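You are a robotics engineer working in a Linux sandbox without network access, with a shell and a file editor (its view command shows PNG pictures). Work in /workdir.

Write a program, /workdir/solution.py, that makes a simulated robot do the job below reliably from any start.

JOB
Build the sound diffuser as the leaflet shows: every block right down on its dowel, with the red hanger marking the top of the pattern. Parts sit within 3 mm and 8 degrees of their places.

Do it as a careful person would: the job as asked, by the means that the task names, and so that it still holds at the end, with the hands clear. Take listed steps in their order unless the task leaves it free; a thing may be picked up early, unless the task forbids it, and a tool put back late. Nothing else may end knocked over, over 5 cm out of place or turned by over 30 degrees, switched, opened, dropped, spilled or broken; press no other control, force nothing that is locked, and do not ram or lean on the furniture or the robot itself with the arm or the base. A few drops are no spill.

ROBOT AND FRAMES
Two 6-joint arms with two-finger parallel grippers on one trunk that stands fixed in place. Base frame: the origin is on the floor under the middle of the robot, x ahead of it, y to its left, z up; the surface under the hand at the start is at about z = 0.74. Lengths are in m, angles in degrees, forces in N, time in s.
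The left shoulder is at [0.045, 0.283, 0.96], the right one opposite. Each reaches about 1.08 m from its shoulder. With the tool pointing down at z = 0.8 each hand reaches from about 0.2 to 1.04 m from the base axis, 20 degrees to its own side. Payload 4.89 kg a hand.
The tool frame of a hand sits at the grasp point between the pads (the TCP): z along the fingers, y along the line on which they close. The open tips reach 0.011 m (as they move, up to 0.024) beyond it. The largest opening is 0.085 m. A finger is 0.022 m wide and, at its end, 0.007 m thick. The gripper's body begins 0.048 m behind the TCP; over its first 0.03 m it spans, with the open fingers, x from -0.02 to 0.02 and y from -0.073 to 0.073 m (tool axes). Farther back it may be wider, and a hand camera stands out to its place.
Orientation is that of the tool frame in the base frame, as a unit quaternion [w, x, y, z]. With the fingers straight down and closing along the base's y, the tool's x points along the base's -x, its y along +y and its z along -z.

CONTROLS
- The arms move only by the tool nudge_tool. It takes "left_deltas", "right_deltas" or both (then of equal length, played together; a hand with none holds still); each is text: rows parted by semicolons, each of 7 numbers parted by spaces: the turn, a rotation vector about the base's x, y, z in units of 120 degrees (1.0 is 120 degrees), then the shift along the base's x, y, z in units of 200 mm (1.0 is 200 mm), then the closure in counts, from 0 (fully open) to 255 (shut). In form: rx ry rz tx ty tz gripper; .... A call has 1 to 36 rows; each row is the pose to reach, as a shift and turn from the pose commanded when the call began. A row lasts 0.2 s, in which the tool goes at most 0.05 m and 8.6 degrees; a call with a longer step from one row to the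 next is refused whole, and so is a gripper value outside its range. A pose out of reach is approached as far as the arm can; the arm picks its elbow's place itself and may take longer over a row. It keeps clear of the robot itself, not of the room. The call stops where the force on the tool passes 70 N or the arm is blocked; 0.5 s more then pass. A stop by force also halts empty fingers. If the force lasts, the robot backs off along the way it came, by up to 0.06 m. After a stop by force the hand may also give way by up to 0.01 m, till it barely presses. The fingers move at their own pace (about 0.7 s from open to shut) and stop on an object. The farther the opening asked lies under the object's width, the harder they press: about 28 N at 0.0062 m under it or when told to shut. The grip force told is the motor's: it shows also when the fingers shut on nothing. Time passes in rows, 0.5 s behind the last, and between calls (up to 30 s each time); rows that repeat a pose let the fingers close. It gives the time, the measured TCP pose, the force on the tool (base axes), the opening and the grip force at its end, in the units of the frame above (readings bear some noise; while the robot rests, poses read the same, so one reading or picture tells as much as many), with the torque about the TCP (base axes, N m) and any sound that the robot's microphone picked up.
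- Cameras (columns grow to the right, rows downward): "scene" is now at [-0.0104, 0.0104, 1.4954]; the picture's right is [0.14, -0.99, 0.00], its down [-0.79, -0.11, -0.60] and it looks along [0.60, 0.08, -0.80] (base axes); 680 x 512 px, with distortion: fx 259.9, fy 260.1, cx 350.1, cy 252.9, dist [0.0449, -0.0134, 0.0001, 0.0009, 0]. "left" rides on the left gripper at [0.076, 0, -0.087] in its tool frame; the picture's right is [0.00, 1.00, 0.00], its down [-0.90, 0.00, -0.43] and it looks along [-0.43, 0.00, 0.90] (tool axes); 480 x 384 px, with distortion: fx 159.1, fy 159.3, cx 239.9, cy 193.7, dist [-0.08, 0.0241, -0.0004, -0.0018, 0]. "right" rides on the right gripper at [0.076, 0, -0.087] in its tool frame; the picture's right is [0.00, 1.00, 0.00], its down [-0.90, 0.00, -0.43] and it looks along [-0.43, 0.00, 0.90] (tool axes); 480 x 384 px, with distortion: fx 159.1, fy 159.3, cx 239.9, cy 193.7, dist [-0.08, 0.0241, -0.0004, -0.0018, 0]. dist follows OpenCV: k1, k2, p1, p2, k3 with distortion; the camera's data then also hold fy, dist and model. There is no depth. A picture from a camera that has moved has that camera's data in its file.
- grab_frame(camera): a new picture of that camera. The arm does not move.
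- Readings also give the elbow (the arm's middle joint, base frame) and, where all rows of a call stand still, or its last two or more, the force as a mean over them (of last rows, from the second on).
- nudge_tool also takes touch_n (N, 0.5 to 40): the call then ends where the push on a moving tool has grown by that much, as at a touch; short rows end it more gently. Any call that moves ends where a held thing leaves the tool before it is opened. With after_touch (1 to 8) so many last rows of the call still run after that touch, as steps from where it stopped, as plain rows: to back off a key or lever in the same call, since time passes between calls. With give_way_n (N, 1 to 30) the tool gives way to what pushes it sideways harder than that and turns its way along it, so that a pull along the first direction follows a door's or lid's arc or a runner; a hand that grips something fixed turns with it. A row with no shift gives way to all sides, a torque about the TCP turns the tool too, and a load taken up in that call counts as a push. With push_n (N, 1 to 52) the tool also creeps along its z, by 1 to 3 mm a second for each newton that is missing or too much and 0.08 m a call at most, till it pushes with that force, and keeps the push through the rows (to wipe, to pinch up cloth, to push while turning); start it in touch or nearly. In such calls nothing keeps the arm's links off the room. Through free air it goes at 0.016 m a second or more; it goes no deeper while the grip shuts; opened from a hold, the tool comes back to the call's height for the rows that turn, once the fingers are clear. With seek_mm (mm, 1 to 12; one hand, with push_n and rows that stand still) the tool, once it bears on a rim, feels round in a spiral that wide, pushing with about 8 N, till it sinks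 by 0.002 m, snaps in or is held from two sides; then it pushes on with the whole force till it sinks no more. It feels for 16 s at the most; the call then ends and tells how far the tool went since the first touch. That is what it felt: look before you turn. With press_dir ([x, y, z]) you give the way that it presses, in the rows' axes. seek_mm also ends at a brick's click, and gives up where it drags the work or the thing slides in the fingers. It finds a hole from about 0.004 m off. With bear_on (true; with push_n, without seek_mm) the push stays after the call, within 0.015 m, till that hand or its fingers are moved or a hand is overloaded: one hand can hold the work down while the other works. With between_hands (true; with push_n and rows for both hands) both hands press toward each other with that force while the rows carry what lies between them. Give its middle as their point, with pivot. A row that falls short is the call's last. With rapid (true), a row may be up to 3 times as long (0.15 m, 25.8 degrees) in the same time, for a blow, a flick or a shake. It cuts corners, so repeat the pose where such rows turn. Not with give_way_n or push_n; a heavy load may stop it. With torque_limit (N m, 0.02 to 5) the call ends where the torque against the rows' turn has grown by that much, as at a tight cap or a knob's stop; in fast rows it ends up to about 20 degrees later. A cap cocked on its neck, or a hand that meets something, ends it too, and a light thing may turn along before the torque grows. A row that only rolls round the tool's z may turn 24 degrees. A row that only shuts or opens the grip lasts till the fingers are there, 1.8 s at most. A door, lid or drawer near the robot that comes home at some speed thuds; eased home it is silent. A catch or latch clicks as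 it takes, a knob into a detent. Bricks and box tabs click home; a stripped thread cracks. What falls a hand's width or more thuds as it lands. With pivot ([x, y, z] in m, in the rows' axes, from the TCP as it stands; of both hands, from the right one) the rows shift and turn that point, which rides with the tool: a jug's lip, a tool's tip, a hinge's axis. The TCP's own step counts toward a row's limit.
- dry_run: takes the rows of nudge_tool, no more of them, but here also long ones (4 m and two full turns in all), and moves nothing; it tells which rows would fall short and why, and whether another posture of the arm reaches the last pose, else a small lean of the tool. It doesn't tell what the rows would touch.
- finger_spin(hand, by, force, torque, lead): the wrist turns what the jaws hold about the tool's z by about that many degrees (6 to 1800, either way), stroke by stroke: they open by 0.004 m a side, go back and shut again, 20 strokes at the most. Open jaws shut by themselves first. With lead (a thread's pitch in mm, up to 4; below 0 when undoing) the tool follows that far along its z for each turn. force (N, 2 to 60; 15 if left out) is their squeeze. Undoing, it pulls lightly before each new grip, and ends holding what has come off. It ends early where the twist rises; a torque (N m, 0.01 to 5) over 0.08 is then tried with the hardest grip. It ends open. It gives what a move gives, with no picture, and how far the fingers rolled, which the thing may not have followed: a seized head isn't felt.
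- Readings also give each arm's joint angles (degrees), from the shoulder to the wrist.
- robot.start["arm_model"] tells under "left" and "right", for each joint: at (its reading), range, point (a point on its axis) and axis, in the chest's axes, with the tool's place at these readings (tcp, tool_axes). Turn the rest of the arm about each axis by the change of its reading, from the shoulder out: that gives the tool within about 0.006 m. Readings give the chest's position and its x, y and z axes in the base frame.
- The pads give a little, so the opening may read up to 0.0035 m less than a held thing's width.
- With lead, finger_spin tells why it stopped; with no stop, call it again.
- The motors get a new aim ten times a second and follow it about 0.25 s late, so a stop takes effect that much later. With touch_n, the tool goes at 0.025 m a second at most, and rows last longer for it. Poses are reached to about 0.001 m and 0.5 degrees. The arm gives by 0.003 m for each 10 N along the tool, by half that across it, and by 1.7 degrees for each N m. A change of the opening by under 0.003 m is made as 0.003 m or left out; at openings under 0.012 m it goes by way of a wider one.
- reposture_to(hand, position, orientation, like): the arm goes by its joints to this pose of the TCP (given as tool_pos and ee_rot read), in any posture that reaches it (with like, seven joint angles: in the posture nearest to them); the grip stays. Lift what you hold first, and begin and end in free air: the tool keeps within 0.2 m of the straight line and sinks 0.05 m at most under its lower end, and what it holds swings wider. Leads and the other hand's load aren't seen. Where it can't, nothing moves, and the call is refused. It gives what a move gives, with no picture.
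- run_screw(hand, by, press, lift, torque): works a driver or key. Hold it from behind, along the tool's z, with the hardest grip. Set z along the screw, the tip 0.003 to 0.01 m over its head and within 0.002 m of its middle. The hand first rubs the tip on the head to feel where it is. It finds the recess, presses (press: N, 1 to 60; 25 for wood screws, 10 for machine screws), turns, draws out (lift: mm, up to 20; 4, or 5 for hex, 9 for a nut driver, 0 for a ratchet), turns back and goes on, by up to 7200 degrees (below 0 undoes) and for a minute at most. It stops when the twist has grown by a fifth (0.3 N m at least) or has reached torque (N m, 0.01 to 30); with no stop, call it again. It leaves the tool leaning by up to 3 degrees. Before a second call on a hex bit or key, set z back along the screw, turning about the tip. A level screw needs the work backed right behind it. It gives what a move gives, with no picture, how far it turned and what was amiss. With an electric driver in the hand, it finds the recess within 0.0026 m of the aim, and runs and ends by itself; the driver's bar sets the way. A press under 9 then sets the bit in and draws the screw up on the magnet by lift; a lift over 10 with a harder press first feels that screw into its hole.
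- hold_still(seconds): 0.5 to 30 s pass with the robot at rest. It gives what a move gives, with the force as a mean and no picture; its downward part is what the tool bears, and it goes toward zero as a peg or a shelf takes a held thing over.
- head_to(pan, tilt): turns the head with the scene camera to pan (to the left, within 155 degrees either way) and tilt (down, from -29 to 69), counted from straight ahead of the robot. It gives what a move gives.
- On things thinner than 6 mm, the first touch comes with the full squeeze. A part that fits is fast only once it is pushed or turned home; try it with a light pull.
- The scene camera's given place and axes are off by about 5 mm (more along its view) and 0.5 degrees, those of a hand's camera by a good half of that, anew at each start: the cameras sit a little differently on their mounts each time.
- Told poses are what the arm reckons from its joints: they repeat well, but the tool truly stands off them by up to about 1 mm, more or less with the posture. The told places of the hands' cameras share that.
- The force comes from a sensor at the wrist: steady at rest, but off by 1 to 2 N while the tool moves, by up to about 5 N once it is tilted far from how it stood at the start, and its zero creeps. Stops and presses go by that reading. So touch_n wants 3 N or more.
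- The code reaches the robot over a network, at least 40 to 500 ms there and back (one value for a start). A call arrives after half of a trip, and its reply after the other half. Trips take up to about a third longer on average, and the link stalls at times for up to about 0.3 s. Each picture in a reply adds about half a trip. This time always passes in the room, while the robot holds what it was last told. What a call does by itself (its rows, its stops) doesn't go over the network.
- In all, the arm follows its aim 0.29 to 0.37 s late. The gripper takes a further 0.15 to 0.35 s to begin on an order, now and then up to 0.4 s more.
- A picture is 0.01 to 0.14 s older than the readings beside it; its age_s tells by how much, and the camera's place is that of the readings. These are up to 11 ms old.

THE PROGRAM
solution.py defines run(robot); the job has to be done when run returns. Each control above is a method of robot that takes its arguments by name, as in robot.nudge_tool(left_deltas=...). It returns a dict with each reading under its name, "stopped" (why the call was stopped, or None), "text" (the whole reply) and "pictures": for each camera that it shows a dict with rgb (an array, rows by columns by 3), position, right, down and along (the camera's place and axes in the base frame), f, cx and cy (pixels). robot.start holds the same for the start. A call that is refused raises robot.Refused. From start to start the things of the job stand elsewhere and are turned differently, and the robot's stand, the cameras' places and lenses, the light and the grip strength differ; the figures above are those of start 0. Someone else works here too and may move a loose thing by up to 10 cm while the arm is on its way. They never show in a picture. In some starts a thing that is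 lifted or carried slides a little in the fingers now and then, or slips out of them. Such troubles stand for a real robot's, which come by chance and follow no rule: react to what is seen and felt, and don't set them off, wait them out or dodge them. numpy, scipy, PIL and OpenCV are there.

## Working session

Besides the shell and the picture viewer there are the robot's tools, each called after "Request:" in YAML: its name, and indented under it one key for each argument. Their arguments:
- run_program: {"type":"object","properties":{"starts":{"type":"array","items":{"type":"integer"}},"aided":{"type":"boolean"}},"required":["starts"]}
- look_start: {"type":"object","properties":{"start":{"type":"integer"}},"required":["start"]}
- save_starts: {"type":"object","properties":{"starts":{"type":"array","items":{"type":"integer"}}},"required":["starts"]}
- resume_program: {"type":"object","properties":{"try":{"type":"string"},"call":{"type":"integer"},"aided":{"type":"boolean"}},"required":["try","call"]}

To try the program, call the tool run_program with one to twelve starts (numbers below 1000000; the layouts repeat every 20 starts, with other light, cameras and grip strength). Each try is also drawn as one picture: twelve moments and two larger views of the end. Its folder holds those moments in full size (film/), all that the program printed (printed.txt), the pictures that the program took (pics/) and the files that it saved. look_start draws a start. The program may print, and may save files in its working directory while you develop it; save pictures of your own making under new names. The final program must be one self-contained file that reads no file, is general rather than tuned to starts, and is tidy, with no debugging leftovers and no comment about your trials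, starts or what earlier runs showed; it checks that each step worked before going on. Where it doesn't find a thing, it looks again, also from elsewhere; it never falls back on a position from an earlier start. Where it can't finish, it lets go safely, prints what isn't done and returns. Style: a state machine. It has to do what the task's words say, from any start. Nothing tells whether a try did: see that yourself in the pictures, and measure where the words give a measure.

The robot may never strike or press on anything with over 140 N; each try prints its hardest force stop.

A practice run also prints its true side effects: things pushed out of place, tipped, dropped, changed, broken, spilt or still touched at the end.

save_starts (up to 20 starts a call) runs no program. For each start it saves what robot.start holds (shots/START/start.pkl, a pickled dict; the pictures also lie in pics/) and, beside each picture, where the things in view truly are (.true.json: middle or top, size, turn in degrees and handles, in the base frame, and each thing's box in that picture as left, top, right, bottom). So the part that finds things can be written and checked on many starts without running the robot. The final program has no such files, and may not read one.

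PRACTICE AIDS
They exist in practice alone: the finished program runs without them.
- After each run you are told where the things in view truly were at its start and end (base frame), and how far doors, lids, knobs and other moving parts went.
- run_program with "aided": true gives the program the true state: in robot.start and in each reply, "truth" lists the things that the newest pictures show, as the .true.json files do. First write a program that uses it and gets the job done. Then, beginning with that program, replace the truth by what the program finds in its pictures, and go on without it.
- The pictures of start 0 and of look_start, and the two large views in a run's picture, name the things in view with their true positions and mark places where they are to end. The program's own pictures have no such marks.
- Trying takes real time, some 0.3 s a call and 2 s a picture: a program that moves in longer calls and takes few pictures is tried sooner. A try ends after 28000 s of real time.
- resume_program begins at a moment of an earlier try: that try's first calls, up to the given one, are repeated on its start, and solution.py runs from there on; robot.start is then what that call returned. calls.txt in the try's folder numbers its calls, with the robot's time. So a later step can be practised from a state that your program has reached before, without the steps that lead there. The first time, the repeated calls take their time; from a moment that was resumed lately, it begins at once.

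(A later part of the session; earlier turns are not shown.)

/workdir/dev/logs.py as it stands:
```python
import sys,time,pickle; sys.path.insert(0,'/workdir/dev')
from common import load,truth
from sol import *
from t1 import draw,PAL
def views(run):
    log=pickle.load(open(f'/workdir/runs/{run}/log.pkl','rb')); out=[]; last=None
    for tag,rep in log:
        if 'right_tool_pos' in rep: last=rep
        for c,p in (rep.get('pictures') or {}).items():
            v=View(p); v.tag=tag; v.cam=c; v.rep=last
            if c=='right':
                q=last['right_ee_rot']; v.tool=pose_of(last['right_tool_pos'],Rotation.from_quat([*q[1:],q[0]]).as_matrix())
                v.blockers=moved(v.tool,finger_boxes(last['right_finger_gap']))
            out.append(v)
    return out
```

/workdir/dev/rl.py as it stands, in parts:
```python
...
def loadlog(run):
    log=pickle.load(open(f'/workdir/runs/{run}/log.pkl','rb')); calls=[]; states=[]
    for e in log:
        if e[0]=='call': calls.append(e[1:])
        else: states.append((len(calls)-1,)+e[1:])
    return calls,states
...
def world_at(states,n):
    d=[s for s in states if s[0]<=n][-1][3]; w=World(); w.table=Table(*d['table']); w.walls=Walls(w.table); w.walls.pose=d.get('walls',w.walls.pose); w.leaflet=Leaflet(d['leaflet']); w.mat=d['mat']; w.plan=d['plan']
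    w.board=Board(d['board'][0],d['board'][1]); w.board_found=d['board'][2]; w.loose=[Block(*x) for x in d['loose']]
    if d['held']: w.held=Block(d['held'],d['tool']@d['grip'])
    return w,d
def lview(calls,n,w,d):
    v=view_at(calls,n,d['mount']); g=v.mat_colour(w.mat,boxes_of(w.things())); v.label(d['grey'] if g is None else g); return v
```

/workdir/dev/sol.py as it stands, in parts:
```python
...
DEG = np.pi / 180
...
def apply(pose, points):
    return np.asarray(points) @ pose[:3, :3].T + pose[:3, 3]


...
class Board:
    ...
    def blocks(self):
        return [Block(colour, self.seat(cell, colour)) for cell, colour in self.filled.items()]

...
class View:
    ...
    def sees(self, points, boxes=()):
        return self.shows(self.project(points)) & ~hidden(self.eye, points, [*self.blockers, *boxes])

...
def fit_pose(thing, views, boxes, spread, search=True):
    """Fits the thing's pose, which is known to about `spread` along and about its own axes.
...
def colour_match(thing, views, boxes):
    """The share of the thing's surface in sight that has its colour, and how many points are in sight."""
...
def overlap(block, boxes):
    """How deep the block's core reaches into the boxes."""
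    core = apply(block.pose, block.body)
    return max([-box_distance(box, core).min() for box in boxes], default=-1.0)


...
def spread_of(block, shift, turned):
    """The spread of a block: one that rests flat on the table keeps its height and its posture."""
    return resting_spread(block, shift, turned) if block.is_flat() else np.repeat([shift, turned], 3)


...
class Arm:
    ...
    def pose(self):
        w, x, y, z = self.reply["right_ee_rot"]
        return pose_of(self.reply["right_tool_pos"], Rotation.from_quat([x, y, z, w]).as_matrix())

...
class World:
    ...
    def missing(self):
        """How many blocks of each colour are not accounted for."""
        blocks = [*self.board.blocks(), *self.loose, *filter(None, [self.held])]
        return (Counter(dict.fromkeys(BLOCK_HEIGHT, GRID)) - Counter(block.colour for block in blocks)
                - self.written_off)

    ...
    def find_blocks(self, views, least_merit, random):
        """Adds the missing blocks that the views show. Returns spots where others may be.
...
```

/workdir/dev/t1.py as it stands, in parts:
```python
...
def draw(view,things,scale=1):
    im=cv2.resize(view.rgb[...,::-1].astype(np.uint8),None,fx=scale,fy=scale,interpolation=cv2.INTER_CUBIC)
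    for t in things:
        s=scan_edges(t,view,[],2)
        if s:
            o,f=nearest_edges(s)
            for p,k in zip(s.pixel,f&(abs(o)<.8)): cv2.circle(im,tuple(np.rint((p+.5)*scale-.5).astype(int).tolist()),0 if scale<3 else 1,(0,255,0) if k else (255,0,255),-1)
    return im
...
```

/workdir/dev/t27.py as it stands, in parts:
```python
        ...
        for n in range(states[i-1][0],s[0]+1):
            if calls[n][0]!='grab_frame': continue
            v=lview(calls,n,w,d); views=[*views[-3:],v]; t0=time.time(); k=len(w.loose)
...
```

View /workdir/pics/a.png

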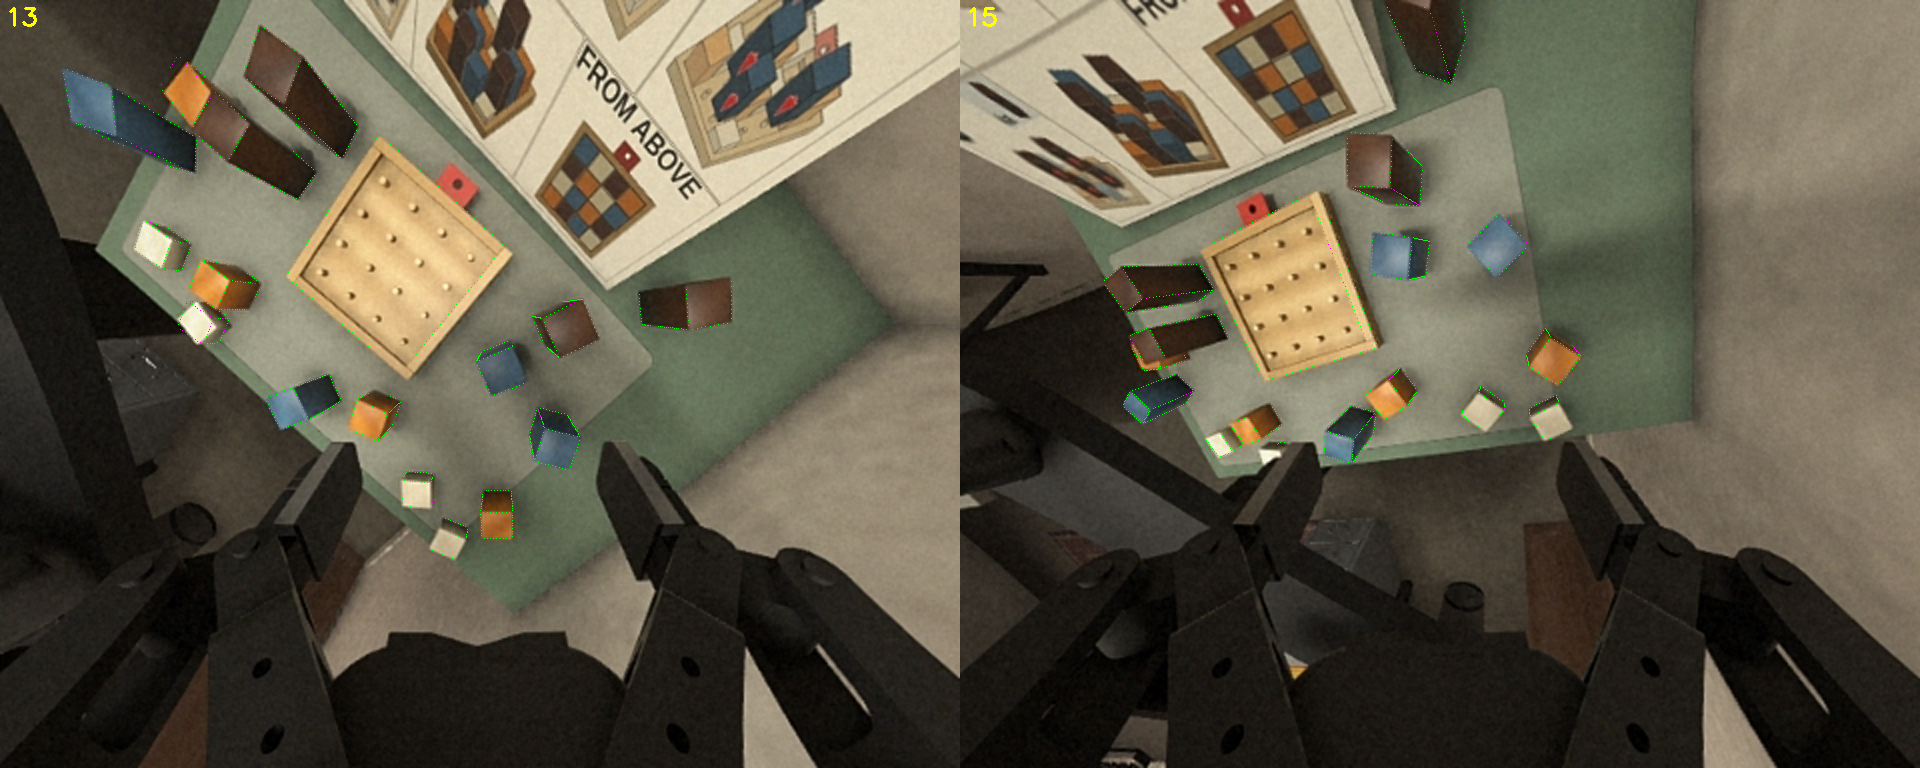

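```bash
cd /workdir/dev; cat > v2.py <<'E'
# v2.py RUN n1 n2 ...: whole pictures, small
from rl import *
calls,states=loadlog(sys.argv[1]); ims=[]
for n in map(int,sys.argv[2:]):
    while calls[n][0]!='grab_frame': n+=1
    m=min(s[0] for s in states if s[0]>=n); w,d=world_at(states,m); v=lview(calls,n,w,d)
    im=cv2.resize(draw(v,[w.board]+w.board.blocks()+w.loose,2),(640,512),interpolation=cv2.INTER_AREA); cv2.putText(im,str(n),(5,25),0,.8,(0,255,255),2); ims.append(im)
while len(ims)%3 and len(ims)>3: ims.append(ims[0]*0)
cv2.imwrite('/workdir/pics/a.png',np.vstack([np.hstack(ims[i:i+3]) for i in range(0,len(ims),3)]))
E
python v2.py 015_start45 13 15 18 20 23; cat t27.py
```

```text
# replays the finder on the views of a survey
from rl import *
run=sys.argv[1]; calls,states=loadlog(run)
for i,s in enumerate(states):
    if s[1]=='SURVEY' and states[i-1][1]=='RECOVER' and (len(sys.argv)<3 or str(s[0]) in sys.argv[2:]):
        w,d=world_at(states,states[i-1][0]); d=states[i-1][3]; w.held=None; w.loose=[Block(*x) for x in d['loose']]; views=[]; rng=np.random.default_rng(0)
        known=[b.pose[:3,3] for b in w.loose+w.board.blocks()]; print('--',s[0],dict(w.missing()),'lost at',d['tool'][:2,3].round(2))
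        for n in range(states[i-1][0],s[0]+1):
            if calls[n][0]!='grab_frame': continue
            v=lview(calls,n,w,d); views=[*views[-3:],v]; t0=time.time(); k=len(w.loose)
            tr=[(np.round(t['centre'],3),t['tilt']) for t in calls[n][2].get('truth',[]) if 'block' in t['name'] and min(np.linalg.norm(t['centre']-p) for p in known)>.01]
            clue=np.array(w.find_blocks(views,.6,rng)); print(n,'eye',v.eye.round(2),'true',tr,'clue',clue if clue is None else clue.round(2),'new',[(b.pose[:3,3].round(3),round(block_merit(copy(b),views,boxes_of(w.things(),b),spread_of(b,.001,DEG)),2)) for b in w.loose[k:]],'%.1fs'%(time.time()-t0))
            if w.is_known(): break
```

View /workdir/pics/a.png

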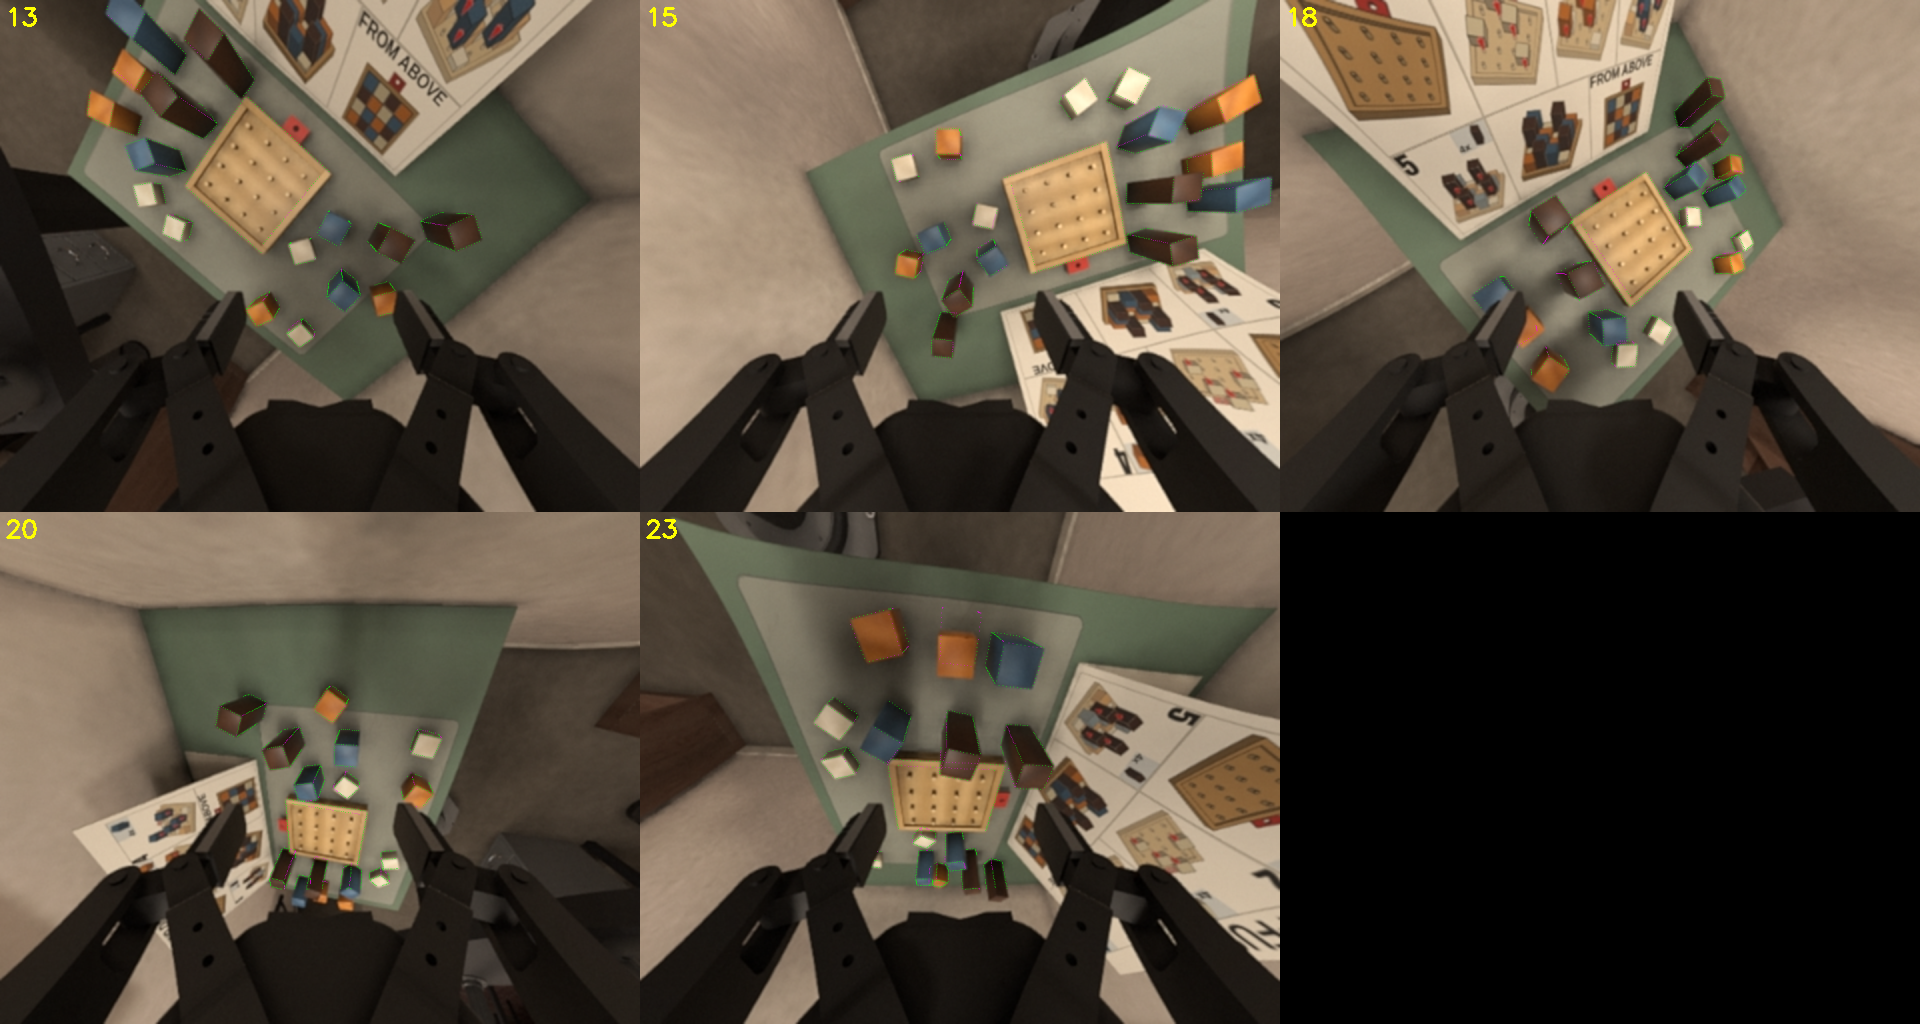

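```bash
cd /workdir/dev; cat > t38.py <<'E'
from rl import *
import sol
run=sys.argv[1]; p=np.array(eval(sys.argv[2])); calls,states=loadlog(run)
i=[k for k,s in enumerate(states) if s[1]=='SURVEY'][0]; w,d=world_at(states,states[i-1][0]); w.loose=[]; views=[]; rng=np.random.default_rng(0)
d=states[i][3]; orig=sol.confirm_blocks
def spy(guesses,views,wanted,boxes,least,*a):
    for g in guesses:
        if g.colour==sys.argv[3] and np.linalg.norm(g.pose[:2,3]-p)<.04:
            b=copy(g); ov=overlap(b,boxes); s,c=fit_pose(b,views,boxes,spread_of(b,.003,6*DEG)); print('    ',g.pose[:3,3].round(3),'>',b.pose[:3,3].round(3),'z%.2f ov %.3f sup %.2f n %d col %.2f'%(b.pose[2,2],ov,s,c,colour_match(b,views,boxes)[0]),[round(float(v.sees(apply(b.pose,b.body),boxes).mean()),2) for v in views])
    return orig(guesses,views,wanted,boxes,least,*a)
sol.confirm_blocks=spy; k=0
for n in range(states[i-1][0]+1,states[i][0]+1):
    if calls[n][0]!='grab_frame': continue
    v=lview(calls,n,w,d); views=[*views[-3:],v]; print(n); cl=w.find_blocks(views,.6 if k<4 else .4,rng); k+=1; print('  ',dict(w.missing()),np.round(cl,2))
E
python t38.py 015_start45 "0.509,0.163" orange; python t38.py 015_start49 "0.433,0.163" orange
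```

```text
13
     [0.492 0.174 0.765] > [0.493 0.175 0.765] z1.00 ov -0.145 sup 0.32 n 22 col 0.61 [1.0]
     [0.486 0.18  0.76 ] > [0.486 0.18  0.759] z-0.00 ov -0.145 sup 0.52 n 23 col 0.66 [1.0]
   {'orange': 3, 'blue': 1, 'brown': 1} []
15
     [0.503 0.168 0.765] > [0.505 0.167 0.765] z1.00 ov -0.038 sup 0.54 n 95 col 1.00 [0.7, 0.93]
     [0.5   0.171 0.76 ] > [0.5   0.176 0.76 ] z-0.00 ov -0.040 sup 0.71 n 66 col 0.98 [0.78, 0.96]
   {'blue': 1} []
18
   {'blue': 1} [[0.54 0.23 0.75]]
20
   {'blue': 1} [[0.54 0.23 0.75]]
23
   {} []
13
     [0.41  0.179 0.76 ] > [0.414 0.176 0.759] z0.00 ov -0.162 sup 0.50 n 28 col 0.39 [1.0]
   {'orange': 2, 'brown': 1} []
15
     [0.407 0.181 0.76 ] > [0.412 0.178 0.759] z0.00 ov -0.021 sup 0.46 n 87 col 0.90 [0.64, 0.33]
     [0.412 0.178 0.759] > [0.414 0.175 0.759] z0.00 ov -0.022 sup 0.61 n 76 col 0.92 [0.53, 0.3]
     [0.416 0.173 0.769] > [0.418 0.171 0.764] z0.73 ov -0.016 sup 0.90 n 62 col 1.00 [0.5, 0.29]
     [0.411 0.177 0.763] > [0.414 0.18  0.762] z0.56 ov -0.020 sup 0.52 n 48 col 1.00 [0.7, 0.39]
     [0.412 0.181 0.768] > [0.415 0.175 0.762] z0.64 ov -0.020 sup 0.66 n 76 col 1.00 [0.59, 0.26]
     [0.418 0.172 0.762] > [0.421 0.167 0.756] z0.09 ov -0.021 sup 0.87 n 60 col 0.88 [0.31, 0.25]
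     [0.412 0.168 0.765] > [0.412 0.166 0.761] z0.55 ov -0.010 sup 0.51 n 72 col 0.60 [0.53, 0.47]
     [0.41  0.177 0.762] > [0.412 0.179 0.761] z0.54 ov -0.017 sup 0.45 n 73 col 0.91 [0.66, 0.33]
   {} []
```

```bash
cd /workdir; ls; ls dev dev/parts; cat dev/build.sh; wc -l dev/parts/*
```

```text
dev
pics
runs
shots
solution.py
start0
dev:
build.sh
coll.py
colstat.py
common.py
drops.py
e1.py
e2.py
e3.py
e4.py
e5.py
e6.py
ed.py
fit0.py
lib0.py
logs.py
odd.py
parts
protos.py
rec.py
rl.py
show.py
sol.py
story.py
t1.py
t10.py
t11.py
t12.py
t13.py
t14.py
t15.py
t16.py
t17.py
t18.py
t19.py
t2.py
t20.py
t21.py
t22.py
t23.py
t24.py
t25.py
t26.py
t27.py
t28.py
t29.py
t3.py
t30.py
t31.py
t32.py
t33.py
t34.py
t35.py
t36.py
t37.py
t38.py
t4.py
t5.py
t6.py
t7.py
t8.py
t9.py
tm.py
v.py
v2.py

dev/parts:
1_geometry.py
2_vision.py
3_finding.py
4_arm.py
5_planning.py
6_machine.py
#!/bin/bash
# build.sh [extra files]: joins the parts into solution.py
cd /workdir; cat dev/parts/*.py > dev/sol.py; cat dev/sol.py "$@" > solution.py
  361 dev/parts/1_geometry.py
  306 dev/parts/2_vision.py
  347 dev/parts/3_finding.py
  198 dev/parts/4_arm.py
  303 dev/parts/5_planning.py
  455 dev/parts/6_machine.py
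 1970 total
```

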